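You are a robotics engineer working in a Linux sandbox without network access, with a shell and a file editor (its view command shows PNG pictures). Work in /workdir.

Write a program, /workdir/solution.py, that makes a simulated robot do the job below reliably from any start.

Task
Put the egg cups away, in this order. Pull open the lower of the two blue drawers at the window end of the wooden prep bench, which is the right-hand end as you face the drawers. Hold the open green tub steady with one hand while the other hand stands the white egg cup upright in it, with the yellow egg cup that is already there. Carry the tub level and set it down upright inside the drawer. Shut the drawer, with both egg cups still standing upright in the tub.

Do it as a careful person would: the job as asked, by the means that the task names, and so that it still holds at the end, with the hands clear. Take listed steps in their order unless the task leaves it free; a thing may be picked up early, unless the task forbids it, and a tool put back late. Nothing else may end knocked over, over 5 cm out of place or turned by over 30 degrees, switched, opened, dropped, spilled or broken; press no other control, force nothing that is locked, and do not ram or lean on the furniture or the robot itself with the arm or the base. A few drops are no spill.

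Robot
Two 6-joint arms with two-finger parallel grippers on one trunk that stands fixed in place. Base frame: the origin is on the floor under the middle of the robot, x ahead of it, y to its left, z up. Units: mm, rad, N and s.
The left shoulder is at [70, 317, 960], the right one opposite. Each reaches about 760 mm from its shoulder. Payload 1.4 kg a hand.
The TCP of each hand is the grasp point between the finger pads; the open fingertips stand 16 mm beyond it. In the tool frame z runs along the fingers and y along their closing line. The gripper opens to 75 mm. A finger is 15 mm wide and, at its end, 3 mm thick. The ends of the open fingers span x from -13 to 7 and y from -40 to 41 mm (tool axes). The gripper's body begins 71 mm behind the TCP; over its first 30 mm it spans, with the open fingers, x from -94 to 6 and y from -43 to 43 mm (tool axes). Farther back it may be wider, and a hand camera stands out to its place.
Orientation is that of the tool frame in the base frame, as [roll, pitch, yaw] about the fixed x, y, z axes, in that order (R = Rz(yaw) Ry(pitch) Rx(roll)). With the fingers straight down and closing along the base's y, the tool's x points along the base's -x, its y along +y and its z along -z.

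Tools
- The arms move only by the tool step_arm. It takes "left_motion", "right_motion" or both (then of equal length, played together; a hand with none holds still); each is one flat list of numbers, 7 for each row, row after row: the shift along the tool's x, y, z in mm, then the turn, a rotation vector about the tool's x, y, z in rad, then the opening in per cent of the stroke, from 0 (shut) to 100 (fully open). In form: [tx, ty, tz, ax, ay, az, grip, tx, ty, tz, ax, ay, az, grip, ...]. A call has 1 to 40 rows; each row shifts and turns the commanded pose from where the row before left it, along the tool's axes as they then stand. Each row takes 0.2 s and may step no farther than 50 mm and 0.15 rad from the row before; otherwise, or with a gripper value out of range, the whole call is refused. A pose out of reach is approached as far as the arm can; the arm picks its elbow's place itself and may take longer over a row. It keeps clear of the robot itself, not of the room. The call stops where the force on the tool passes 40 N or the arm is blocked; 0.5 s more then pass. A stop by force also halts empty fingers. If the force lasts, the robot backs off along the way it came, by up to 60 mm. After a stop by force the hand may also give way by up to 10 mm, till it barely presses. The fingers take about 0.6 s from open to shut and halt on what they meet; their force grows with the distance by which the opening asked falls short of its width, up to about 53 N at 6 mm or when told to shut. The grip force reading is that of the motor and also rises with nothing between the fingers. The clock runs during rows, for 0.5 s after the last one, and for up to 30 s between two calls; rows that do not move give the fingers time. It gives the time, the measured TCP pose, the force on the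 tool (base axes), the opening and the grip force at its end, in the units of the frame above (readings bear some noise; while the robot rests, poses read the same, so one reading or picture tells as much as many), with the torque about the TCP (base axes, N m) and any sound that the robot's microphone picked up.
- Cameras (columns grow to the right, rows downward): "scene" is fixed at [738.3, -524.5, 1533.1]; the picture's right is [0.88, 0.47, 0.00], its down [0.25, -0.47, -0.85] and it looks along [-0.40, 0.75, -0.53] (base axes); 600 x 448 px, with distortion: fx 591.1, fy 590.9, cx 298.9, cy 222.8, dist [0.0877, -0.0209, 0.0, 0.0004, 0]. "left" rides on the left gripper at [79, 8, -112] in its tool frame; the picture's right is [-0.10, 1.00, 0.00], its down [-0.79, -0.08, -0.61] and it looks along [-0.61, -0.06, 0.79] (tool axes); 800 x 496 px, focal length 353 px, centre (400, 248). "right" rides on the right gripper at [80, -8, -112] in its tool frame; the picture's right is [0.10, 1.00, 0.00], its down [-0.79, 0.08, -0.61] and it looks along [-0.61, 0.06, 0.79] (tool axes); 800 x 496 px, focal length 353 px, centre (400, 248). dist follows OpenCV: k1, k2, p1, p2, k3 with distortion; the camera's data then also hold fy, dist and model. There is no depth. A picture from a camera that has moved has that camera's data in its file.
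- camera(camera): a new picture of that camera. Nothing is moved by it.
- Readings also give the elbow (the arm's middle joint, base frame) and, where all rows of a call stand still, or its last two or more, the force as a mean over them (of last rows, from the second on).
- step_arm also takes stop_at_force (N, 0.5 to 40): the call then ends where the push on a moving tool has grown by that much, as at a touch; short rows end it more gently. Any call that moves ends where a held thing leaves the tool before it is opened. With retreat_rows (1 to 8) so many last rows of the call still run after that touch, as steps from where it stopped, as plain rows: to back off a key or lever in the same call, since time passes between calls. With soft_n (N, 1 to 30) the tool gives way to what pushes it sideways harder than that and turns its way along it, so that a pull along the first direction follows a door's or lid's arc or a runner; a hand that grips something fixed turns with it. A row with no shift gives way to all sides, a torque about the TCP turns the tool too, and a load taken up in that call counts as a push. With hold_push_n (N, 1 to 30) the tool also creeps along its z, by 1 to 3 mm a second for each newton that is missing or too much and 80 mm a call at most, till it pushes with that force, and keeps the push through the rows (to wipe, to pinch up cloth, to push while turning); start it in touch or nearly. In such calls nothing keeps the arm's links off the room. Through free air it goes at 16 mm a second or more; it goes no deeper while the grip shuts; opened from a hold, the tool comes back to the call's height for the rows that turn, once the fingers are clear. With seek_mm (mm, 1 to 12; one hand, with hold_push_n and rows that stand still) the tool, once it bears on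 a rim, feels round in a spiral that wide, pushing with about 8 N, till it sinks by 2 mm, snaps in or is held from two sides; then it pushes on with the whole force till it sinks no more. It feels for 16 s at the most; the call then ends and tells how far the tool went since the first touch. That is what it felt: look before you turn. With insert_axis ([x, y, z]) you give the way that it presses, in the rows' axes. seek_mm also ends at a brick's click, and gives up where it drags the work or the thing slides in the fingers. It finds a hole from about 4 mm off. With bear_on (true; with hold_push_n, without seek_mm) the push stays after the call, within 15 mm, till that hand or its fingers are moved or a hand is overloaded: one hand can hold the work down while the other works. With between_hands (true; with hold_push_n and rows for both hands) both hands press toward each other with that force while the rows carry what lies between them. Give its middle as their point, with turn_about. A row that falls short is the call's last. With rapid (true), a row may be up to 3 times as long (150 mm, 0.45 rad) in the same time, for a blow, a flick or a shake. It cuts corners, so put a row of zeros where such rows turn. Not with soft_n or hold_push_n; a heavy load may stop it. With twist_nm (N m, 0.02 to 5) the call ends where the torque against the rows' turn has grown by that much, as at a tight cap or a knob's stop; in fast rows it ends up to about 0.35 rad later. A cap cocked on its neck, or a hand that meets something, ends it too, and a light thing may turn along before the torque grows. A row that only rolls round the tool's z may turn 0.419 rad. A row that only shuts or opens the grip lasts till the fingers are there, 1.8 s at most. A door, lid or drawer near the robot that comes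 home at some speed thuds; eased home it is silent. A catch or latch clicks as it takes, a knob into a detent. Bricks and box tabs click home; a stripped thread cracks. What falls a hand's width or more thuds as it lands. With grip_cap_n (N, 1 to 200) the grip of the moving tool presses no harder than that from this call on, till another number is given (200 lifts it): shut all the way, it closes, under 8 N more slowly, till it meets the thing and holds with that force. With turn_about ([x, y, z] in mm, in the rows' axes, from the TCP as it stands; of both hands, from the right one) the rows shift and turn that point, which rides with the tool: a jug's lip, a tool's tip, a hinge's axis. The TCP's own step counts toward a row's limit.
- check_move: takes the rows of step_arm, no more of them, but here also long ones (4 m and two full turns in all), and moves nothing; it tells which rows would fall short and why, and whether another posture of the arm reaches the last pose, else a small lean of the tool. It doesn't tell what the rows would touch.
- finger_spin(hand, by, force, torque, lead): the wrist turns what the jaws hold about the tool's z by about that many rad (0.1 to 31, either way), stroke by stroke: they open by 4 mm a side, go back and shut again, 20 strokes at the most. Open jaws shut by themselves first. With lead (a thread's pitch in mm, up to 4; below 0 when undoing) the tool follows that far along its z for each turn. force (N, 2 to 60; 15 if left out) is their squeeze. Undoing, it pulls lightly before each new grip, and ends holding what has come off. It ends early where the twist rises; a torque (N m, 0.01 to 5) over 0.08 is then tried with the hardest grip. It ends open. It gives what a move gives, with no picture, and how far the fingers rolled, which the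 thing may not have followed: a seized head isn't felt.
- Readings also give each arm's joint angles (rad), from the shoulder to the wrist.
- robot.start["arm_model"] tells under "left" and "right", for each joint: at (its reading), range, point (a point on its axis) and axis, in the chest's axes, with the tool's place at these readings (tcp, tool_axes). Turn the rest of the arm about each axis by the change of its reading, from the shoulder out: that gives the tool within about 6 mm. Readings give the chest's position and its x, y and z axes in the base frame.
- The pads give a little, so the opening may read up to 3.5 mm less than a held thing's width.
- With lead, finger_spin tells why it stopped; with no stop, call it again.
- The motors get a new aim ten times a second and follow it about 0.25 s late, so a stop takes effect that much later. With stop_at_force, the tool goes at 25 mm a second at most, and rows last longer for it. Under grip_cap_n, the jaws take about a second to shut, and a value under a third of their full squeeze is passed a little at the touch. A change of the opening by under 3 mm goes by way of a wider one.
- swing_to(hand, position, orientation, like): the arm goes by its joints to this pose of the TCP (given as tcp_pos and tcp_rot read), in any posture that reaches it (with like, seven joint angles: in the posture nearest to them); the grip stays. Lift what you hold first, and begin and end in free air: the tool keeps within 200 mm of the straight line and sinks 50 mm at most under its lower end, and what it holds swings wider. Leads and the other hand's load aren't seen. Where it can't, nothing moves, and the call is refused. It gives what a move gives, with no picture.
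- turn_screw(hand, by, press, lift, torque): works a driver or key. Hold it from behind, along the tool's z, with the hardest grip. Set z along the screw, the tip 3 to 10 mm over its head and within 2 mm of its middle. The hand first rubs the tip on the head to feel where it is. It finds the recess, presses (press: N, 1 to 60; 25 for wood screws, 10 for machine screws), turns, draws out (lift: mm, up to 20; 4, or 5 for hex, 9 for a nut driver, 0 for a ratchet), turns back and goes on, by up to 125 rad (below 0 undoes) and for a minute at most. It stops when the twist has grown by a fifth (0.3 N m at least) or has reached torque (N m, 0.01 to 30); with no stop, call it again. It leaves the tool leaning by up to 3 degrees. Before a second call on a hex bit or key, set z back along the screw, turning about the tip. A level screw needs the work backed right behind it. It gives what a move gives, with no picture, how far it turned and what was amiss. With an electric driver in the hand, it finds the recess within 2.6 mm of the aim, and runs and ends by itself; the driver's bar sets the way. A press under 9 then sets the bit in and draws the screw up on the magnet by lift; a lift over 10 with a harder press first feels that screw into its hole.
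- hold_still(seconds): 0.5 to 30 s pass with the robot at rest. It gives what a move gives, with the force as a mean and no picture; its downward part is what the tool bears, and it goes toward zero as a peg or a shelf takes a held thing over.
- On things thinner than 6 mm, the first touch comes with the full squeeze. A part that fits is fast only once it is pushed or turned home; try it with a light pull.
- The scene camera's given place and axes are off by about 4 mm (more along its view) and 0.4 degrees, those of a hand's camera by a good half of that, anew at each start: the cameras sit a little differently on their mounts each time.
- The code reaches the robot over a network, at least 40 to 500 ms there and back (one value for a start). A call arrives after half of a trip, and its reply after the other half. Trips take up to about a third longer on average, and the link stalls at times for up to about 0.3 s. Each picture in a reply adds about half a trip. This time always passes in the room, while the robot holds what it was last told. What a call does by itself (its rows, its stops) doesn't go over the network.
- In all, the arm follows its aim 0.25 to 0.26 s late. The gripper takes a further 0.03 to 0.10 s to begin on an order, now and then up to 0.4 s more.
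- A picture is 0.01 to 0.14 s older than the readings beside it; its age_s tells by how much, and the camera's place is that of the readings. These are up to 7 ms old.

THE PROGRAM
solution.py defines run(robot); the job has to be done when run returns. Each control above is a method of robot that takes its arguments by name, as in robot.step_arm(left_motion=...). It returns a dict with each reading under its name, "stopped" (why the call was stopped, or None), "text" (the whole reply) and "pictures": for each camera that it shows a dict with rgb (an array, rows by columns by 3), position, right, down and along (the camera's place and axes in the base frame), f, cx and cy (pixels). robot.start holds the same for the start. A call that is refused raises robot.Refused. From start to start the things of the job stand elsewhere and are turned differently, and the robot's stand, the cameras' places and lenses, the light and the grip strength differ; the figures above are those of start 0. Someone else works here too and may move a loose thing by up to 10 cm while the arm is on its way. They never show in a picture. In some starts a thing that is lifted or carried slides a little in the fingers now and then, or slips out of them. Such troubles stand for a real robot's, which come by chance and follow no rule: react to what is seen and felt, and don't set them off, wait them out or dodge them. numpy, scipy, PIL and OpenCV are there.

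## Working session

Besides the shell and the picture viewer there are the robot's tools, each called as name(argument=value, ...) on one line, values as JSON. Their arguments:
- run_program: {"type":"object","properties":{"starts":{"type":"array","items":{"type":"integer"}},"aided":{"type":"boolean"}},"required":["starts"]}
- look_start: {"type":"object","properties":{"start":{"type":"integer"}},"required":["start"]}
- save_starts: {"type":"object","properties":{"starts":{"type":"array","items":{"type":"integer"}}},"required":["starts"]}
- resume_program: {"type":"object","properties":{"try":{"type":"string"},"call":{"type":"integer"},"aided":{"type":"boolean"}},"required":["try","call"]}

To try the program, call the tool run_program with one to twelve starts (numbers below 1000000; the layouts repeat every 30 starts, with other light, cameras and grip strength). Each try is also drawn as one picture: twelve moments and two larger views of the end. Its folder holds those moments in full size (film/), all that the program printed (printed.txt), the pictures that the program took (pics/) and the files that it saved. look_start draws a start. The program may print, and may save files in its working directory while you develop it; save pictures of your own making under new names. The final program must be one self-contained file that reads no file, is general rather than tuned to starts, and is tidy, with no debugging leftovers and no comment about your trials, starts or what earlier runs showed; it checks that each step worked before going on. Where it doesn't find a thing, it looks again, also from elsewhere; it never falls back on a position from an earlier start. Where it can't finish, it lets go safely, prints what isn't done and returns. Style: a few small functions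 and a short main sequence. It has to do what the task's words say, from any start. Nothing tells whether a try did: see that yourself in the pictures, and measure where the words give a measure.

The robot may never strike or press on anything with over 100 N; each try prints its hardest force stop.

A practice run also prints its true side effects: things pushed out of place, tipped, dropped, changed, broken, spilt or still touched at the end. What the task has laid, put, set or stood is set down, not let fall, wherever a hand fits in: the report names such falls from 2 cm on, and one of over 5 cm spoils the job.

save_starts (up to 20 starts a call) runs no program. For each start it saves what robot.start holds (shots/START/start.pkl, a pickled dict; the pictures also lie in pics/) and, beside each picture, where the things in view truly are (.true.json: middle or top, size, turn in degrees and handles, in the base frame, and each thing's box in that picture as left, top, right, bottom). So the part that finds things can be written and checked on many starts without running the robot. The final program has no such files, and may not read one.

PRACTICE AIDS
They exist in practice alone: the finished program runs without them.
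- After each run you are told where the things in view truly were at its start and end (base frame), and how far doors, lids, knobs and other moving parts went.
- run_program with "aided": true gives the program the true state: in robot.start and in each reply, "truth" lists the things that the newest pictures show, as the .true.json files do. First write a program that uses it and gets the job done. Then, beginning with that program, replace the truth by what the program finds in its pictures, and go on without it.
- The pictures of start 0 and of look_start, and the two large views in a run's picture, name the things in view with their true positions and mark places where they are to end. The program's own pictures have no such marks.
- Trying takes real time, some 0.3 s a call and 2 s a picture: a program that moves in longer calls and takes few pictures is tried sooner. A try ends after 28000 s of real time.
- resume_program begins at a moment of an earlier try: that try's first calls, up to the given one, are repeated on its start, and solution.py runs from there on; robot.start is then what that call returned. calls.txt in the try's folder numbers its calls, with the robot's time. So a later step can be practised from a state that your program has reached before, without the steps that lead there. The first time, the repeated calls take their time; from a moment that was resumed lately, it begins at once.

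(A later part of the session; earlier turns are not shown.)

View /workdir/dev/m.png

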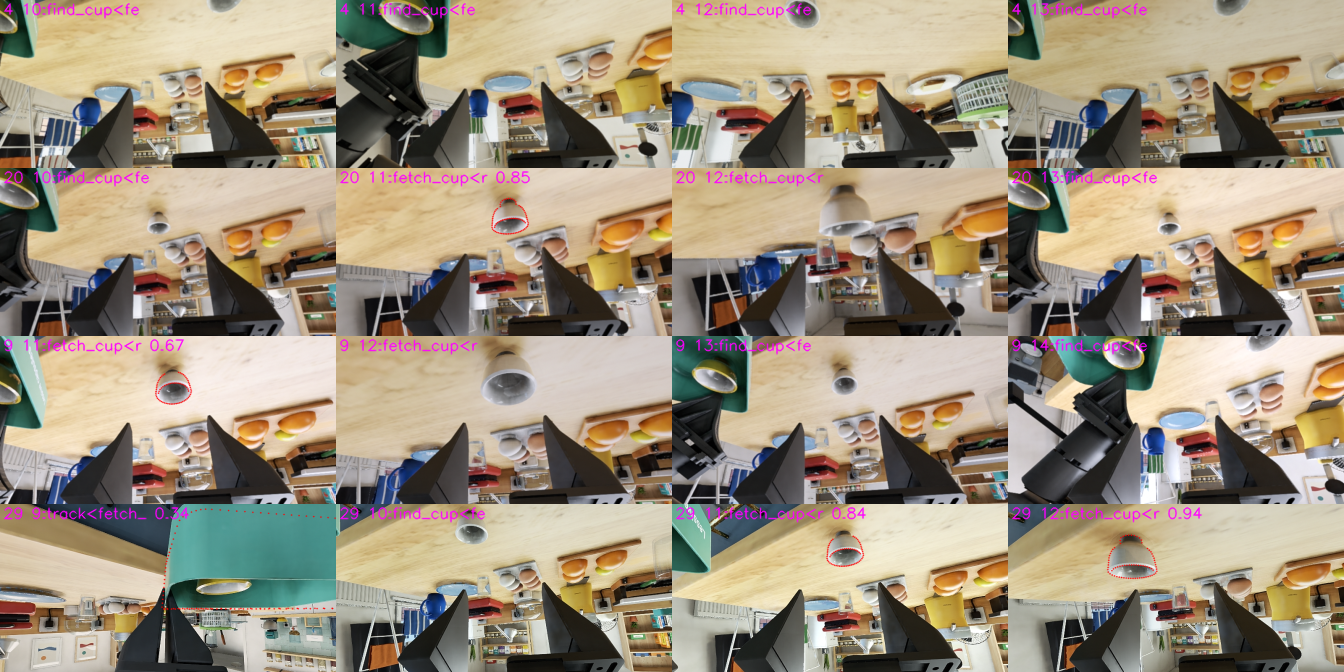

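```bash
cd /workdir && cat src/a_core.py
```

```text
"""Put the egg cups away: open the drawer, fill the tub, stow the tub, shut the drawer.

Units are mm and degrees, poses are 4 x 4 matrices. The bench's frame lies on the floor under the
handle of the shut drawer, the tub's and a cup's under their middles; x points away from the robot.
"""
import itertools

import cv2
import numpy as np
from numpy.linalg import inv, norm
from scipy.spatial import ConvexHull
from scipy.spatial.transform import Rotation

BENCH_TOP, SLAB_UNDERSIDE, SLAB_FRONT, BENCH_END = 880, 841, 6, -299
FACE_X, LEG_Y, LEG_WIDTH, DRAWER_PITCH = 40, -275, 57, 434
LOWER_BAR, UPPER_BAR, BAR_HALF, BAR_RADIUS, POST_Y = 638, 772, 84, 6, 64
PANEL_BACK, PANEL_BOTTOM, PANEL_TOP, PANEL_HALF = 58, 571, 703, 215
BOX_FRONT, BOX_SIDE, BOX_FLOOR, BOX_TOP = 70, 194, 598, 680
TUB_HALF, TUB_CORNER, TUB_HEIGHT, TUB_FLOOR = np.array([58.0, 83.0]), 18, 55, 4
CUP_RADIUS, CUP_MOUTH, CUP_FOOT, CUP_HEIGHT = 26.3, 22.5, 11.8, 37
CUP_BOWL = (13, 8.5), (18.5, 12), (22, 16), (24.3, 22), (CUP_RADIUS, 36)
FINGER = [[x, y, 18] for x in (-8, 8) for y in (-2, 5)] + [[x, y, -62] for x in (-40, 9) for y in (-2, 26)]
PALM = list(itertools.product((-60, 12), (-50, 50), (-60, -100)))
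CAMERA = [79, 0, -112]
PLINTH = np.array([[-100, -430, 790], [150, 430, 852]])
SIDE = {"left": 1, "right": -1}
STROKE = 75.0


class Trouble(Exception):
    """A step of the job has not worked."""


def check(condition, trouble):
    if not condition:
        raise Trouble(trouble)


def retry(step, *args):
    """Take a step, and take it anew a few times where it does not work."""
    for _ in range(3):
        try:
            return step(*args)
        except Trouble as trouble:
            print("Trying again:", trouble)
    return step(*args)


# ---------------------------------------------------------------- poses

def shift(x=0.0, y=0.0, z=0.0):
    pose = np.eye(4)
    pose[:3, 3] = x, y, z
    return pose


def spin(vector):
    pose = np.eye(4)
    pose[:3, :3] = Rotation.from_rotvec(vector, degrees=True).as_matrix()
    return pose


def spin_between(start, end):
    """The rotation vector from one pose to another, in the axes of the first."""
    return Rotation.from_matrix(start[:3, :3].T @ end[:3, :3]).as_rotvec(degrees=True)


def apply(pose, points):
    return np.asarray(points, float) @ pose[:3, :3].T + pose[:3, 3]


def distance(start, end):
    return norm((end - start)[:3, 3])


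def upright(point, heading):
    return shift(*point) @ spin([0, 0, heading])


def heading_of(pose):
    return np.degrees(np.arctan2(pose[1, 0], pose[0, 0]))


def lean_of(pose):
    return np.degrees(np.arccos(np.clip(pose[2, 2], -1, 1)))


def tool(point, heading, pitch, roll=0.0):
    """A hand at the point, whose fingers point along the heading and slope down by the pitch."""
    return upright(point, heading) @ spin([0, pitch + 90, 0]) @ spin([0, 0, roll])


def blend(start, end, part):
    pose = start @ spin(part * spin_between(start, end))
    pose[:3, 3] += part * (end - start)[:3, 3]
    return pose


# ---------------------------------------------------------------- arms

def shoulder(hand):
    return np.array([60.0, 300.0 * SIDE[hand], 960.0])


def bearing(hand, point):
    x, y = (np.asarray(point) - shoulder(hand))[:2]
    return np.degrees(np.arctan2(y, x))


def slack(hand, pose):
    """About how many mm the arm has to spare at the pose: in reach, in its joints, to the plinth."""
    wrist = apply(pose, [-44, 0, -166.3])
    plane = spin([0, 0, bearing(hand, wrist)])[:3, :3]
    across, _, along = (plane.T @ pose[:3, :3]).T
    slope = np.arctan2(along[0], along[2]) % (2 * np.pi)
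    knuckle = wrist - 74 * plane @ [np.sin(slope), 0, np.cos(slope)]
    out, _, up = plane.T @ (knuckle - shoulder(hand)) - [20, 0, 0]
    span = np.hypot(out, up)
    bend = np.arccos(np.clip((span ** 2 - 264 ** 2 - 252 ** 2) / (2 * 264 * 252), -1, 1))
    lift = np.arctan2(out, up) - np.arctan2(252 * np.sin(bend), 264 + 252 * np.cos(bend))
    roll = np.arccos(np.clip(across @ [np.cos(slope), 0, -np.sin(slope)], -1, 1))
    spare = min(2.0 - lift, 2.75 - bend, 1.5 - abs(slope - lift - bend - 0.24),
                1.3 - abs(np.arcsin(np.clip(along[1], -1, 1))), 2.0 - roll)
    hull = np.vstack([apply(pose, [CAMERA] + [[-44, 0, -z] for z in (90, 130, 166)]), (wrist + knuckle) / 2, knuckle])
    gaps = norm(hull - np.clip(hull, *PLINTH), axis=1) - [36, 68, 68, 68, 64, 54]
    return min(516 - span, 200 * spare, gaps.min())


class Arm:
    """One arm. Its poses are the readings, corrected by what its camera has shown of known things."""

    def __init__(self, robot, hand):
        self.robot, self.hand, self.side = robot, hand, SIDE[hand]
        self.home = tool([290, 320 * self.side, 1040], 7 - 8 * self.side, 70)
        self.errors, self.opening, self.load = (np.eye(4), np.eye(4)), STROKE, None
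        self.take(robot.start)
        self.command = self.reading

    def take(self, reply):
        self.reading = shift(*reply[self.hand + "_tcp_pos"])
        self.reading[:3, :3] = Rotation.from_euler("xyz", reply[self.hand + "_tcp_rot"]).as_matrix()
        self.width = reply[self.hand + "_gripper_width"]

    @property
    def pose(self):
        return self.errors[0] @ self.reading @ self.errors[1]

    def as_read(self, pose):
        return inv(self.errors[0]) @ pose @ inv(self.errors[1])

    def calibrate(self, seen, true):
        """Correct the arm's poses, given a thing's pose as its camera saw it and as it truly is."""
        pose = true @ inv(seen) @ self.pose
        self.errors = shift(*(pose - self.reading)[:3, 3]), spin(spin_between(self.reading, pose))

    def spare(self, *poses):
        return min(slack(self.hand, self.as_read(pose)) for pose in poses)

    def choose(self, options, poses_for=lambda pose: [pose], spare=18):
        """The first option whose poses are well in reach, or else the one that comes nearest to it."""
        return max(options, key=lambda option: min(spare, self.spare(*poses_for(option))))

    def look(self):
        return View(self.robot.camera(camera=self.hand)["pictures"][self.hand], self)

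    def drive(self, knots, speed, rest=1, **options):
        """Lead the command through the knots, starting and ending gently. Tells what ended the move."""
        knots = [self.command, *knots]
        lengths = [max(distance(a, b), 4.5 * norm(spin_between(a, b)), 1e-6) for a, b in zip(knots, knots[1:])]
        marks = np.cumsum([0] + lengths)
        count = int(np.ceil(marks[-1] / (0.2 * speed)))
        steps = np.array([1 / 3, 2 / 3] + [1] * (count - 1) + [2 / 3, 1 / 3] if count > 1 else [1])
        places = np.interp(np.cumsum(steps) / steps.sum() * marks[-1], marks, range(len(knots)))
        path = [blend(knots[int(p)], knots[min(int(p) + 1, len(lengths))], p % 1) for p in places] + [knots[-1]] * rest
        for first in range(0, len(path), 40):
            rows = []
            for pose in path[first:first + 40]:
                rows += [*(inv(self.command) @ pose)[:3, 3], *np.radians(spin_between(self.command, pose)),
                         100 * self.opening / STROKE]
                self.command = pose
            reply = self.robot.step_arm(**{self.hand + "_motion": [float(x) for x in rows]}, **options)
            self.take(reply)
            if reply["stopped"] or "short" in reply["text"]:
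                self.command = self.reading
                return "blocked" if reply["stopped"] else "short"
        return "done"

    def move(self, *goals, speed=150, **options):
        """Move through the goals, leading by as much as the soft joints give at the start."""
        sag, droop = shift(*(self.command - self.reading)[:3, 3]), spin(spin_between(self.reading, self.command))
        return self.drive([sag @ self.as_read(goal) @ droop for goal in goals], speed, **options)

    def go(self, *goals, speed=150, within=4.0):
        """Move freely through the goals, then make up for what is missed of the last. Tells whether it is there."""
        for _ in range(4):
            if self.move(*goals, speed=speed) == "blocked":
                return False
            goals = goals[-1:]
            if max(distance(goals[0], self.pose), 2 * norm(spin_between(self.pose, goals[0]))) < within:
                break
        return distance(goals[0], self.pose) < 2 * within + 2

    def press(self, *goals, speed, until=None):
        """Move through the goals against a resistance, then take the strain off where the hand has got to."""
        sag = shift(*(self.command - self.reading)[:3, 3])
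        self.move(*goals, speed=speed)
        if until is not None:
            self.move(until, speed=25, stop_at_force=14)
        self.drive([sag @ self.reading], speed)

    def grip(self, opening, force=200):
        """Set the jaws' opening; 0 squeezes with the force. Tells the width at which they halt."""
        self.opening = opening
        self.drive([self.command], 100, rest=3, grip_cap_n=force)
        return self.width
```

```bash
cd /workdir && cat src/b_vision.py
```

```text
# ---------------------------------------------------------------- seeing
# A model gives, for an eye in the thing's frame, points on the thing's edges. Each comes with a second
# point further along the edge and with the change of colour from the edge's left to its right.

BLUER, GREENER = np.array([-2.0, 0, 2]), np.array([-3.0, 3, 0])
STIFF = 2.0; KW, KP = 0.4, 1.5
TO_WOOD = np.array([7.0, 0, -4])
MORE_RED, MORE_BLUE = np.array([4.0, 0, 0]), np.array([0, 0, 4.0])


def edge(start, end, change, count):
    points, way = np.linspace(start, end, count), np.subtract(end, start)
    return np.stack([points, points + way / norm(way), [change] * count], 1)


def loop(half, corner, height):
    """Points round a level rectangle with round corners."""
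    angles = np.linspace(0, 2 * np.pi, 48, endpoint=False) + np.pi / 48
    rays = np.stack([np.cos(angles), np.sin(angles)], 1)
    return np.insert(np.sign(rays) * (half - corner) + corner * rays, 2, height, axis=1)


def outline(points, eye, change, count):
    """The outline of a convex thing as the eye sees it, at even steps, with the outside on its right."""
    rays = (points - eye) / norm(points - eye, axis=1)[:, None]
    axis = rays.mean(0)
    right = np.cross(axis, [0, 0, 1])
    flat = rays @ np.transpose([right, np.cross(right, axis)]) / (rays @ axis)[:, None]
    order = ConvexHull(flat).vertices
    order = [*order, order[0]]
    marks = np.cumsum([0, *norm(np.diff(rays[order], axis=0), axis=1)])
    places = (np.arange(count)[:, None] + [0, 0.2]) * marks[-1] / count
    line = np.stack([np.interp(places, marks, column) for column in points[order].T], -1)
    return np.concatenate([line, np.tile(change, (count, 1, 1))], 1)


def near_side(edges, eye):
    """The edges of a level loop that are turned to the eye."""
    return edges[np.sum(np.cross(edges[:, 1] - edges[:, 0], [0, 0, 1]) * (eye - edges[:, 0]), 1) > 0]


def bar_model(eye, y=0, z=LOWER_BAR, count=24):
    middle, half = np.array([0, y, z]), np.array([0, BAR_HALF, 0])
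    side = np.cross(half, eye - middle)
    side *= BAR_RADIUS / norm(side)
    edges = []
    for way in (1, -1):
        edges.append(edge(middle + way * (side - half), middle + way * (side + half), BLUER, count))
        edges.append(edge(middle + way * (half + side / 2), middle + way * (half - side / 2), BLUER, count // 8))
    return np.vstack(edges)


def bench_model(eye):
    slab = SLAB_FRONT if eye[2] > SLAB_UNDERSIDE else FACE_X
    inner = FACE_X + (LEG_WIDTH if eye[1] > LEG_Y + LEG_WIDTH else 0)
    return np.vstack([
        edge([slab, 700, SLAB_UNDERSIDE], [slab, LEG_Y + 40, SLAB_UNDERSIDE], BLUER, 50),
        edge([FACE_X, -PANEL_HALF, PANEL_BOTTOM], [FACE_X, 700, PANEL_BOTTOM], BLUER, 50),
        edge([FACE_X, LEG_Y, 800], [FACE_X, LEG_Y, 150], BLUER, 36),
        edge([inner, LEG_Y + LEG_WIDTH, 150], [inner, LEG_Y + LEG_WIDTH, 480], BLUER, 12),
        *(bar_model(eye, y, z, 8 if y else 24) for y in (0, DRAWER_PITCH) for z in (LOWER_BAR, UPPER_BAR))])


def panel_model(eye):
    corners = itertools.product((FACE_X, PANEL_BACK), (-PANEL_HALF, PANEL_HALF), (PANEL_BOTTOM, PANEL_TOP))
    return outline(np.array(list(corners), float), eye, -BLUER, 160)


def tub_model(eye):
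    shell = np.vstack([loop(TUB_HALF + 2, TUB_CORNER + 2, TUB_HEIGHT), loop(TUB_HALF - 3, 15, 2)])
    mouth = outline(loop(TUB_HALF, TUB_CORNER, TUB_HEIGHT), eye, MORE_RED, 70)
    return np.vstack([outline(shell, eye, -GREENER, 110), near_side(mouth, eye)])


def cup_model(eye, ground=TO_WOOD):
    bowl = outline(np.vstack([loop(radius, radius, z) for radius, z in CUP_BOWL]), eye, ground, 60)
    foot = outline(np.vstack([loop(CUP_FOOT, CUP_FOOT, z) for z in (0, 9)]), eye, ground, 24)
    mouth = outline(loop(CUP_MOUTH, CUP_MOUTH, CUP_HEIGHT - 0.5), eye, 0.6 * MORE_BLUE, 40)
    steep = eye[2] > 0.7 * norm(eye[:2])
    return np.vstack([bowl[bowl[:, 0, 2] > 12], foot[foot[:, 0, 2] < (-1 if steep else 4)], near_side(mouth, eye)])


def cup_in_tub_model(eye):
    rim = outline(loop(CUP_RADIUS, CUP_RADIUS, CUP_HEIGHT - 1), eye, -MORE_RED, 44)
    return np.vstack([rim, near_side(outline(loop(CUP_MOUTH, CUP_MOUTH, CUP_HEIGHT - 0.5), eye, 0.6 * MORE_RED, 50), eye)])


class View:
    """A picture without distortion and without the gripper, and the geometry of its camera."""

    def __init__(self, picture, arm=None):
        lens = np.array([[picture["f"], 0, picture["cx"]], [0, picture.get("fy", picture["f"]), picture["cy"]], [0, 0, 1.0]])
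        correction = arm.pose @ inv(arm.reading) if arm else np.eye(4)
        self.focus, self.eye = picture["f"], apply(correction, picture["position"])
        self.matrix = lens @ [picture["right"], picture["down"], picture["along"]] @ correction[:3, :3].T
        rgb = cv2.undistort(picture["rgb"].astype(np.float32), lens, np.float64(picture.get("dist", [0] * 5)))
        self.log = np.log(cv2.GaussianBlur(rgb, (0, 0), 0.6) + 15)
        for way in (1, -1) if arm else ():
            finger = [[x, way * (arm.width / 2 + y), z] for x, y, z in FINGER]
            for part in finger, PALM:
                outline = cv2.convexHull(np.int32(self.project(apply(arm.pose, part))))
                cv2.fillConvexPoly(self.log, outline, [np.nan] * 3)

    def project(self, points):
        rays = (points - self.eye) @ self.matrix.T
        return rays[..., :2] / np.maximum(rays[..., 2:], 1)

    def across(self, poses, edges):
        """The pixels of the edges' points at the poses, and the directions to the edges' right, as complex numbers."""
        cameras = np.float32(self.matrix @ (shift(*-self.eye) @ poses)[:, :3])
        points = np.float32(np.insert(edges[:, :2], 3, 1, axis=2)).transpose(1, 2, 0)
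        here, ahead = ((rays[:, 0] + 1j * rays[:, 1]) / np.maximum(rays[:, 2], 1) for rays in cameras @ points[:, None])
        return here, 1j * (ahead - here) / (abs(ahead - here) + 1e-9)

    def colours(self, pixels):
        """The logarithms of red, green and blue at the pixels; nan where hidden."""
        return cv2.remap(self.log, np.float32(pixels.real), np.float32(pixels.imag), cv2.INTER_LINEAR, borderValue=[np.nan] * 3)

    def contrast(self, pixels, step, edges):
        """How much the colour changes across the pixels as it should at the edges."""
        return np.einsum("knc,nc->kn", self.colours(pixels + step) - self.colours(pixels - step), np.float32(edges[:, 2]))


def varied(guess, pivot, changes):
    """The guess changed by x, y, z, a turn about itself, and two tilts about the pivot."""
    changes = np.atleast_2d(changes)
    turns = Rotation.from_rotvec(changes[:, 3:4] * [0, 0, 1], degrees=True)
    tilts = Rotation.from_rotvec(changes[:, [4, 5, 5]] * [1, 1, 0], degrees=True)
    poses = np.tile(guess, (len(changes), 1, 1))
    poses[:, :3, :3] = (tilts * turns).as_matrix() @ guess[:3, :3]
    poses[:, :3, 3] = pivot + tilts.apply(guess[:3, 3] + changes[:, :3] - pivot)
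    return poses


def fit(view, model, guess, spread, grain, pivot=None):
    """Search round the guess, from the grain in mm down to pixels, then snap the model to the edges.

    Gives the pose as seen, that pose without tilt and change of height, and the share of edges that match."""
    random, spread, best = np.random.default_rng(0), np.array(spread, float), np.zeros((1, 6))

    def posed(changes):
        return varied(guess, view.eye if pivot is None else pivot, changes * spread)

    def drawn(change, edges):
        """The edges' pixels and normals, and how far each of the six changes moves them across."""
        pixels, normals = view.across(posed(change + 0.02 * np.eye(7, 6, -1)), edges)
        return pixels[0], normals[0], ((pixels[1:] - pixels[0]) * normals[0].conj()).real / 0.02

    for stage, blur in enumerate([1, 0.7, 0.5, 0.4, 0.3, 0.22, 0.16, 0.1]):
        eye = apply(inv(posed(best[0])[0]), view.eye)
        edges = model(eye)
        scale = view.focus / norm(edges[:, 0].mean(0) - eye)
        width = float(max(grain * blur * scale, 1.2))
        pixels, _, slopes = drawn(best[0], edges)
        slopes = slopes[:, ~np.isnan(view.colours(pixels[None])[0, :, 0])] / (KW * width)
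        scatter = inv(slopes @ slopes.T / max(slopes.shape[1], 1) + KP * np.eye(6)) if stage else np.eye(6)
        steps = random.multivariate_normal(np.zeros(6), scatter, 900 if stage else 6000)
        trials = np.vstack([best, random.choice(best, len(steps)) + steps])
        pixels, normals = view.across(posed(trials), edges)
        scores = np.nan_to_num(np.tanh(view.contrast(pixels, width * normals, edges))).mean(1)
        best = trials[np.argsort(0.004 * np.sum(trials ** 2, 1) - scores)[:30]]

    change = best[0]
    for reach in np.array([4, 2, 1, 1]) * np.clip(width / 3, 0.7, 2.5) + 0.5:
        edges, steps = model(apply(inv(posed(change)[0]), view.eye)), np.linspace(-reach, reach, 21)
        pixels, normals, slopes = drawn(change, edges)
        profiles = view.contrast(pixels + steps[:, None] * normals, max(1, 0.6 * scale) * normals, edges)
        shown, profiles = ~np.isnan(profiles).any(0), np.nan_to_num(profiles)
        weights = np.clip(profiles - 0.7 * profiles.max(0), 0, None) + 1e-9
        misses, sure = steps @ weights / weights.sum(0), shown & (profiles.max(0) > 0.25)
        for _ in range(3):
            trust = sure / (1 + (3 * misses / reach) ** 2)
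            step = inv(slopes * trust @ slopes.T + STIFF * np.eye(6)) @ (slopes * trust @ misses - STIFF * change)
            change, misses = change + step, misses - step @ slopes
    matches = np.sum(sure & (abs(misses) < max(1.5, 1.2 * scale))) / max(shown.sum(), 0.35 * len(edges))
    return (*posed(change * [[1] * 6, [1, 1, 0, 1, 0, 0]]), matches)


def spot_cup(view, bench):
    """The place on the bench that looks most like a white cup's mouth: a grey hollow, darker than all round it."""
    places = apply(bench, np.mgrid[15:330:3, BENCH_END:600:3, :1].reshape(3, -1).T + [0, 0, BENCH_TOP + CUP_HEIGHT])
    ring = Rotation.from_rotvec(np.outer(range(0, 360, 30), [0, 0, 1]), degrees=True).apply([1, 0, 0])
    inside, rim, around = (view.colours(view.project(places[:, None] + radius * ring) @ [1, 1j]) for radius in (11, 27, 40))
    grey = np.ptp(inside, axis=2).max(1) < 0.33
    wood = np.mean((around @ BLUER < -0.3) | (around[..., 0] > 5.5), 1)
    depth = np.sort(np.nan_to_num(np.minimum(rim, around)[..., 0] - inside[..., 0].mean(1, keepdims=True)), 1)[:, 1:4].mean(1)
    scores = grey * wood * np.minimum(depth, 0.8)
    return shift(*places[scores.argmax()]) @ shift(z=-CUP_HEIGHT), scores.max()
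```

```bash
cd /workdir && cat src/c_steps.py; cat dev/mk.sh dev/hook.py dev/sum.py dev/tr.sh dev/logm.py
```

```text
# ---------------------------------------------------------------- the drawer

PULL, PULL_NEEDED, TUB_PINCH, TUB_FLARE, CUP_PINCH = 395, 275, 40, 4.5, 32
HANDOVER, MEETING = upright([450, 40, 905], 5), upright([450, -10, 905], 40)


def vantage(arm, point, away, heading=None, steepest=53):
    """A pose from which the hand's camera sees the point clear of the fingers, from so far away."""
    heading = bearing(arm.hand, point) if heading is None else heading
    back = shift(0.34 * away - 79, -8 * arm.side, 112 - 0.94 * away)
    return arm.choose([tool(point, heading, pitch) @ back for pitch in range(steepest + 5, 31, -3)])


def find_bench(arms):
    for turn in 0, 20, -20:
        for arm in arms:
            arm.go(shift(z=0 if turn else 110) @ arm.pose, shift(x=abs(turn)) @ arm.home @ spin([0, 0, turn]), within=15)
        fits = [fit(arm.look(), bench_model, upright([520, 80, 0], 15), [70, 220, 7, 22, 2.5, 2.5], 40) for arm in arms]
        (_, first, _), (_, second, _) = fits
        if min(matches for *_, matches in fits) > 0.6 and distance(first, second) < 110:
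            bench = blend(first, second, 0.5)
            for arm, (seen, *_) in zip(arms, fits):
                arm.calibrate(seen, bench)
            return bench
    raise Trouble("the bench's drawers were not found")


def with_rise(grip):
    return [shift(x=0.15 * rise, z=rise) @ grip for rise in (0, 50, 100)]


class Drawer:
    """The lower drawer at the bench's right-hand end, worked by the nearer arm."""

    def __init__(self, arms, bench):
        self.arm = min(arms, key=lambda arm: norm(bench[:3, 3] - shoulder(arm.hand)))
        self.bench, self.pulled, self.bar_limit, self.errors, self.lost = bench, 0, PULL, self.arm.errors, False

    def grip_at(self, point, pitches):
        grips = [self.bench @ tool(point, 0, pitch, 90 * self.arm.side) for pitch in pitches]
        return self.arm.choose(grips, with_rise, spare=32)

    def bar(self, pulled):
        return self.grip_at([-pulled, 0, LOWER_BAR], range(42, int(np.clip(43 + pulled / 3, 43, 95)), 2))

    def panel(self, pulled):
        return self.grip_at([(FACE_X + BOX_FRONT) / 2 - pulled, -45, BOX_TOP + 2], range(86, 97, 2))

    def route(self, grip):
        """The way down to a grip: from the front while the drawer is nearly shut, else from above."""
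        if self.pulled < 150:
            return self.bench @ tool([-170, 0, 900], 0, 65, 63 * self.arm.side), grip @ shift(z=-120)
        return shift(x=50, z=270) @ grip, with_rise(grip)[-1]

    def sight(self):
        """Correct the arm's poses by the look of the bench's front."""
        seen, _, matches = fit(self.arm.look(), bench_model, self.bench, [14, 14, 8, 3, 3, 3], 14)
        check(matches > 0.45, "the drawer's handle is not where it should be")
        self.arm.calibrate(seen, self.bench)
        self.errors = self.arm.errors

    def measure(self):
        """See how far the drawer is out, after the hand has lost it."""
        seen, _, matches = fit(self.arm.look(), panel_model, self.bench @ shift(-self.pulled), [50, 8, 5, 1, 1.5, 1.5], 18)
        check(matches > 0.5, "the drawer's front was not found")
        self.pulled = -(inv(self.bench) @ seen)[0, 3]

    def take_hold(self, hold):
        arm = self.arm
        arm.errors, arm.opening = self.errors, 38 if hold == self.bar else 62
        arm.move(*self.route(hold(self.pulled)))
        if self.pulled < 150:
            self.sight()
        elif self.lost:
            self.measure()
        self.lost, grip = True, hold(self.pulled)
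        arm.go(grip @ shift(z=-45), speed=80)
        if self.pulled < 150:
            self.sight()
        check(arm.go(grip, speed=60) and 6 < arm.grip(0) < 36, "the hand missed the drawer")

    def slide(self, hold, goal, speed):
        """Take hold, slide the drawer towards the goal as far as the arm reaches, let go and draw back."""
        arm, opening = self.arm, 37 if hold == self.bar else 56
        try:
            self.take_hold(hold)
            start, path = arm.pose, [hold(pulled) for pulled in np.linspace(self.pulled, goal, 28)[1:]]
            path = itertools.takewhile(lambda pose: arm.spare(*with_rise(pose)) > 4, path)
            arm.press(*path, speed=speed, until=None if goal else hold(-35))
            self.pulled -= (arm.pose - start)[:3, 3] @ self.bench[:3, 0]
            print("pulled", self.pulled, arm.width)
            check(arm.width > 6, "the drawer slipped from the fingers")
            self.lost = False
        finally:
            arm.grip(opening)
            arm.move(*self.route(arm.pose)[::-1])

    def open(self):
        retry(self.slide, self.bar, PULL, 80)
        self.bar_limit = self.pulled
        if self.pulled < PULL - 70:
            retry(self.slide, self.panel, PULL, 60)
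        self.arm.go(self.arm.home, within=15)
        check(self.pulled > PULL_NEEDED, "the drawer is not open far enough")

    def shut(self):
        if self.pulled > self.bar_limit + 10:
            retry(self.slide, self.panel, self.bar_limit - 30, 55)
        retry(self.slide, self.bar, 0, 55)
        self.arm.go(self.arm.home, within=15)

    def place_for_tub(self, arm):
        """Where the tub goes: with room for the hand in front of it and behind it, and in the arm's reach."""
        backs = np.linspace((self.pulled - 196) / 2, max(self.pulled - 240, 48), 6)
        return arm.choose([self.bench @ shift(-back, -25, BOX_FLOOR) for back in backs], lambda tub: [wall_grip(arm, tub, 38)])


# ---------------------------------------------------------------- the tub

def wall_grip(arm, tub, pitch):
    wall = shift(0, (TUB_HALF[1] - 0.5) * arm.side, TUB_PINCH) @ spin([-TUB_FLARE * arm.side, 0, 0])
    return tub @ wall @ tool([0, 0, 0], 0, pitch)


def carry(arm, *poses, speed=90, within=6):
    return arm.go(*[pose @ inv(arm.load) for pose in poses], speed=speed, within=within)


def see_tub(view, guess, spread, grain):
    seen, level, matches = fit(view, tub_model, guess, spread, grain)
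    check(matches > 0.6, "the tub is not where it should be")
    return seen, level


def find_tub(robot, arm, bench):
    guess, spread = bench @ shift(120, 0, BENCH_TOP), [80, 110, 3, 12, 0.5, 0.5]
    _, tub, matches = fit(View(robot.camera(camera="scene")["pictures"]["scene"]), tub_model, guess, spread, 14)
    if matches > 0.6:
        return tub
    arm.go(vantage(arm, guess[:3, 3], 420), within=15)
    return see_tub(arm.look(), guess, spread, 14)[1]


def pinch_tub(arm, tub, stow, held=False):
    """Look at the tub from near by, and pinch the end wall on the arm's side."""
    arm.opening = 30
    arm.go(vantage(arm, apply(tub, [0, 55 * arm.side, 40]), 250, heading_of(tub)), within=10)
    seen, level = see_tub(arm.look(), tub, [40, 40, 8, 8, 3, 3], 16)
    tub = tub if held else level
    arm.calibrate(seen, tub)
    pitch = arm.choose(range(50, 35, -2), lambda p: [wall_grip(arm, pose, p) for pose in (shift(z=35) @ tub, *stow)])
    grip = wall_grip(arm, tub, pitch)
    arm.go(shift(z=35) @ grip @ shift(z=-25))
    arm.calibrate(see_tub(arm.look(), tub, [7, 7, 6, 2.5, 2, 2], 9)[0], tub)
    arm.go(grip @ shift(z=-22), grip, speed=50, within=3)
    arm.load = inv(arm.pose) @ tub
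    print("pitch", pitch, "width", arm.grip(0))
    track(arm)
    return tub


def track(arm):
    held = arm.pose @ arm.load
    seen, _, matches = fit(arm.look(), tub_model, held, [5, 5, 5, 3, 3, 3], 8, arm.pose[:3, 3])
    print("track", matches, (inv(held) @ seen)[:3, 3], spin_between(held, seen), "lean", lean_of(seen))


def fetch_tub(robot, left, right, bench, stow):
    tub = find_tub(robot, left, bench)
    arm = max((right, left), key=lambda arm: min(0, arm.spare(wall_grip(arm, tub, 36))))
    try:
        lifted = shift(z=25) @ pinch_tub(arm, tub, [stow] if arm is right else [])
    except Trouble:
        arm.go(shift(z=60) @ arm.pose, arm.home, within=15)
        raise
    carry(arm, lifted)
    track(arm)
    if arm is left:
        carry(left, lifted @ shift(x=-150), HANDOVER)
        track(left)
        pinch_tub(right, left.pose @ left.load, [stow], held=True)
        left.grip(30)
        left.load = None
        left.move(left.pose @ shift(z=-30), shift(z=50) @ left.pose @ shift(z=-70), speed=70)
        left.go(left.home, within=15)
        lifted = right.pose @ right.load
    carry(right, lifted @ shift(x=-60), MEETING)
    track(right)


# ---------------------------------------------------------------- the cup

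def find_cup(arm, bench):
    for across in 240, 80, 420:
        arm.go(vantage(arm, apply(bench, [150, across, BENCH_TOP + CUP_HEIGHT]), 350), within=15)
        cup, likeness = spot_cup(arm.look(), bench)
        print("spot", cup[:3, 3], likeness)
        if likeness > 0.33:
            return cup
    raise Trouble("the white egg cup was not found")


def fetch_cup(arm, bench):
    arm.opening = STROKE
    cup = find_cup(arm, bench)
    for away in 230, 150:
        arm.go(vantage(arm, apply(cup, [0, 0, CUP_HEIGHT]), away), within=10)
        view = arm.look()
        spot, likeness = spot_cup(view, bench)
        print("spot", spot[:3, 3], likeness)
        check(likeness > 0.25 and distance(spot, cup) < 60, "the white egg cup is not where it was")
        seen, cup, _ = fit(view, cup_model, spot, [12, 12, 6, 1, 1, 1], 6)
    arm.calibrate(seen, cup)
    point = apply(cup, [0, 0, CUP_PINCH])
    heading = bearing(arm.hand, point)
    grip = arm.choose([tool(point, heading, pitch) for pitch in range(50, 35, -2)], lambda g: [g, shift(z=25) @ g])
    print("spare", arm.spare(grip))
    arm.go(shift(z=12) @ grip @ shift(z=-35), grip, speed=50, within=2.5)
    arm.look()
    arm.load = inv(arm.pose) @ upright(cup[:3, 3], heading)
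    if not 44 < arm.grip(0, 25) < 58:
        arm.grip(STROKE)
        arm.move(shift(z=60) @ arm.pose @ shift(z=-20), speed=70)
        raise Trouble("the hand missed the white egg cup")
    lifted = shift(z=25) @ arm.pose @ arm.load
    carry(arm, lifted, lifted @ shift(x=-40, z=45))
    arm.look()


def stand_cup(left, right):
    track(right)
    tub = right.pose @ right.load
    place = upright([0, 41, TUB_FLOOR], bearing("left", tub[:3, 3]) - heading_of(tub))
    for offset, spread in (shift(-100, 0, 115), [18, 18, 12, 4, 3, 3]), (shift(0, 0, 58), [8, 8, 6, 2.5, 2, 2]):
        carry(left, tub @ place @ offset)
        left.calibrate(see_tub(left.look(), tub, spread, spread[0])[0], tub)
    pose = tub @ place
    carry(left, pose @ shift(z=50), pose @ shift(z=10), speed=50, within=2.5)
    fit(left.look(), tub_model, tub, [7, 7, 6, 2.5, 2, 2], 9)
    left.press(pose @ shift(-2, 0, -5) @ inv(left.load), speed=25)
    print("down", (inv(pose) @ left.pose @ left.load)[:3, 3])
    left.grip(left.width + 9)
    left.load = None
    left.move(shift(z=55) @ left.pose @ shift(z=-12), speed=50)
    left.go(vantage(left, apply(tub, [0, 0, 40]), 260), within=10)
    count_cups(left, tub)
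    left.go(left.home, within=15)
    track(right)


def count_cups(arm, tub):
    view = arm.look()
    seen, _ = see_tub(view, tub, [18, 18, 12, 4, 3, 3], 14)
    fits = [fit(view, cup_in_tub_model, seen @ shift(0, y, TUB_FLOOR), [12, 12, 1, 1, 0.01, 0.01], 7) for y in (-25, 41)]
    print("cups", [[(inv(seen) @ cup)[:3, 3], matches] for cup, _, matches in fits])


def stow_tub(arm, stow, bench):
    clear = shift(*min(0, -95 - (inv(bench) @ stow)[0, 3]) * bench[:3, 0]) @ stow
    carry(arm, clear @ shift(-15, 0, MEETING[2, 3] - BOX_FLOOR), clear @ shift(z=110), stow @ shift(z=45), stow @ shift(z=15))
    track(arm)
    arm.press(stow @ shift(-4, 0, -10) @ inv(arm.load), speed=30)
    print("down", (inv(stow) @ arm.pose @ arm.load)[:3, 3])
    arm.grip(24)
    arm.load = None
    arm.move(shift(z=40) @ arm.pose, shift(z=100) @ clear @ inv(stow) @ arm.pose, speed=70)
    arm.go(vantage(arm, apply(stow, [0, 0, 40]), 260, heading_of(stow), steepest=68), within=10)
    count_cups(arm, stow)
    arm.go(shift(z=120) @ arm.pose, arm.home, within=15)


def run(robot):
    left, right = Arm(robot, "left"), Arm(robot, "right")
    try:
        bench = find_bench((left, right))
        drawer = Drawer((left, right), bench)
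        drawer.open()
        stow = drawer.place_for_tub(right)
        retry(fetch_tub, robot, left, right, bench, stow)
        retry(fetch_cup, left, bench)
        stand_cup(left, right)
        if drawer.arm is right:
            right.errors = drawer.errors
        stow_tub(right, stow, bench)
        drawer.shut()
    except Trouble as trouble:
        print("Not done:", trouble)
#!/bin/sh
cd /workdir; cat src/a_core.py src/b_vision.py src/c_steps.py > solution.py
[ "$1" = final ] || cat dev/hook.py >> solution.py
python -c "import ast;ast.parse(open('solution.py').read())"

# ---- development wrapper
import pickle as _pk, sys as _sys, builtins as _b
_LOG=[]; _run=run; _TR=[]; _print=_b.print; _fit=fit
np.set_printoptions(precision=1,suppress=True,linewidth=200)
def _fmt(a): return ' '.join('%.2f'%x if isinstance(x,(float,np.floating)) else _fmt(x) if isinstance(x,list) else str(x) for x in a)
def print(*a):
    _TR.append('>> '+_fmt(a))
    if _sys._getframe(1).f_code.co_name=='run': _print(_fmt(a))
def fit(view,model,guess,spread,grain,*a,**k):
    r=_fit(view,model,guess,spread,grain,*a,**k); name=getattr(model,'__name__','?')
    _LOG[-1][3].setdefault('fits',[]).append((name,guess,list(spread),grain,r,apply(r[0],model(apply(inv(r[0]),view.eye))[:,0])))
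    _TR.append('   fit %s q %.2f seen %s head %.1f lean %.1f d %s'%(name,r[2],r[0][:3,3],heading_of(r[0]),lean_of(r[0]),(r[0]-guess)[:3,3]))
    return r
class _Spy:
    def __init__(s,r): s.r=r; s.start=r.start; s.Refused=r.Refused; s.last=r.start; s.truth=r.start.get('truth'); s.n=0
    def __getattr__(s,name):
        f=getattr(s.r,name)
        def g(**kw):
            fr=_sys._getframe(1); st=[]
            while fr and fr.f_code.co_name!='run': st.append(fr.f_code.co_name); fr=fr.f_back
            r=f(**kw); s.truth=r.get('truth',s.truth); s.n+=1
            arm=_sys._getframe(1).f_locals.get('self')
            if name=='camera':
                corr=arm.pose@inv(arm.reading) if isinstance(arm,Arm) else np.eye(4)
                _LOG.append(('%d:%s'%(len(_LOG),'<'.join(st[1:3])),kw['camera'],r['pictures'][kw['camera']],dict(truth=s.truth,corr=corr,last={k:v for k,v in s.last.items() if k not in('pictures','left','right','scene','truth')})))
                tr=' '.join('%s%s t%s y%s'%(t['name'][:3],[round(c) for c in t['centre']],t.get('tilt'),t.get('yaw')) for t in r.get('truth') or [] if t['name'] in('egg cup','laundry pod tub'))
                _TR.append('  #%d [pic %d %s] %s'%(s.n,len(_LOG)-1,kw['camera'],tr))
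            elif name!='check_move':
                s.last=r; h='left' if 'left_motion' in kw else 'right'; lag=''
                if isinstance(arm,Arm): lag=str(np.round(np.array(r[h+'_tcp_pos'])-arm.command[:3,3],1))
                extra=[l for l in r['text'].split('\n') if not l.startswith(('left_','right_','clock','chest','left joints','right joints'))]
                _TR.append(_fmt(['  #%d %.1f %s %s'%(s.n,r['clock'],h[0],'<'.join([x for x in st[1:] if x not in('move',)][:3])),np.array(r[h+'_tcp_pos']).round().astype(int),'lag',lag,'w',str(r[h+'_gripper_width']),r['stopped'] or '',*extra]))
            return r
        return g
def run(robot):
    try: _run(_Spy(robot))
    finally:
        for x in _LOG:
            x[2]['rgb']=cv2.imencode('.png',x[2]['rgb'])[1]
        _pk.dump(_LOG,open('log.pkl','wb')); open('trace.txt','w').write('\n'.join(_TR)+'\n')
import sys,glob,re
# compact summary of runs
for d in sorted(glob.glob('/workdir/runs/'+sys.argv[1])):
    try: T=open(d+'/trace.txt').read().split('\n')
    except FileNotFoundError: continue
    o=[]; ev=[]
    for l in T:
        if m:=re.match(r'\s+fit (\w+)_model q (\S+)',l): o.append(m[1][0]+('y' if 'in_tub' in m[1] else '')+m[2][2:].replace('00','++') if m[2][0]=='1' else m[1][0]+('y' if 'in_tub' in m[1] else '')+m[2][2:])
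        elif l.startswith('>> pulled'): o.append('P'+l.split()[2].split('.')[0])
        elif l.startswith('>> spot'): o.append('s'+l.split()[-1][2:])
        elif l.startswith('>> pitch'): o.append('p'+l.split()[2])
        elif l.startswith('>> cups'): o.append(re.sub(r'\s+',' ',re.sub(r'\.\d*','',' '.join(re.findall(r'\[[^]]*\]',l)))))
        elif l.startswith(('>> Try','>> Not')): o.append('<<'+l[3:]+'>>')
        n=l.split()[0] if l.strip() else ''
        if 'leant' in l: ev.append(n+' '+re.search(r'the (\w+ \w+) leant on something, up to (\d+)',l).expand(r'\1 leant \2'))
        if 'out of reach' in l: ev.append(n+' short:'+l.split()[3].split('<')[-2 if '<' in l.split()[3] else 0]+':'+re.search(r'\(row \d+: ([^;]*)',l)[1][-22:])
        if 'stopped in' in l and 'as was asked' not in l: ev.append(n+' STOP '+l.split()[3])
        if m:=re.search(r'heard: (\w+)',l):
            ev.append(n+' '+m[1])
    tl=[max(map(int,re.findall(r'lau\[[^]]*\] t(\d+)',l))) for l in T if 'lau[' in l]; tc=[max(map(int,re.findall(r'egg\[[^]]*\] t(\d+)',l))) for l in T if 'egg[' in l]
    print(d.split('/')[-1],' '.join(o),'| tilt',max(tl,default=-1),max(tc,default=-1),'|','; '.join(ev[:8]))
#!/bin/sh
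# usage: tr.sh run from to : compact trace
sed -n "${2:-1},${3:-999}p" /workdir/runs/$1/trace.txt | sed -e 's/  */ /g' -e 's/\[ /[/g' -e 's/ \]/]/g' -e 's/_model//' -e 's/<retry//' -e 's/hand out of reach, approached as far as the arm can/SHORT/' -e 's/\.0 / /g' -e 's/lag \[[^]]*\] //' | cut -c1-${4:-170}
import sys; sys.path[:0]=['/workdir/dev']
from data import *
# usage: logm.py cols scale run:idx,idx|tagword ...
cols,sc=int(sys.argv[1]),float(sys.argv[2]); ims=[]
for a in sys.argv[3:]:
    run,_,ids=a.partition(':')
    for d,n,X in logs(run):
        for i,x in enumerate(X):
            if ids and not any(str(i)==k if k.isdigit() else (int(k.split('-')[0])<=i<=int(k.split('-')[1])) if k[0].isdigit() else k in x[0] for k in ids.split(',')): continue
            v=view(x); im=x[2]['rgb'].copy() if x[1]!='scene' else v.rgb; t=''
            for f in x[3].get('fits',[]):
                t+=' %.2f'%f[4][2]
                for p in v.project(f[5]): cv2.circle(im,np.int32(np.clip(p,-9,900)*8),10,(255,0,0),-1,cv2.LINE_AA,3)
            ims.append(label(cv2.resize(im[:400],None,fx=sc,fy=sc,interpolation=cv2.INTER_AREA),'%d %s%s'%(n,x[0][:14],t)))
mont(ims,cols)
```

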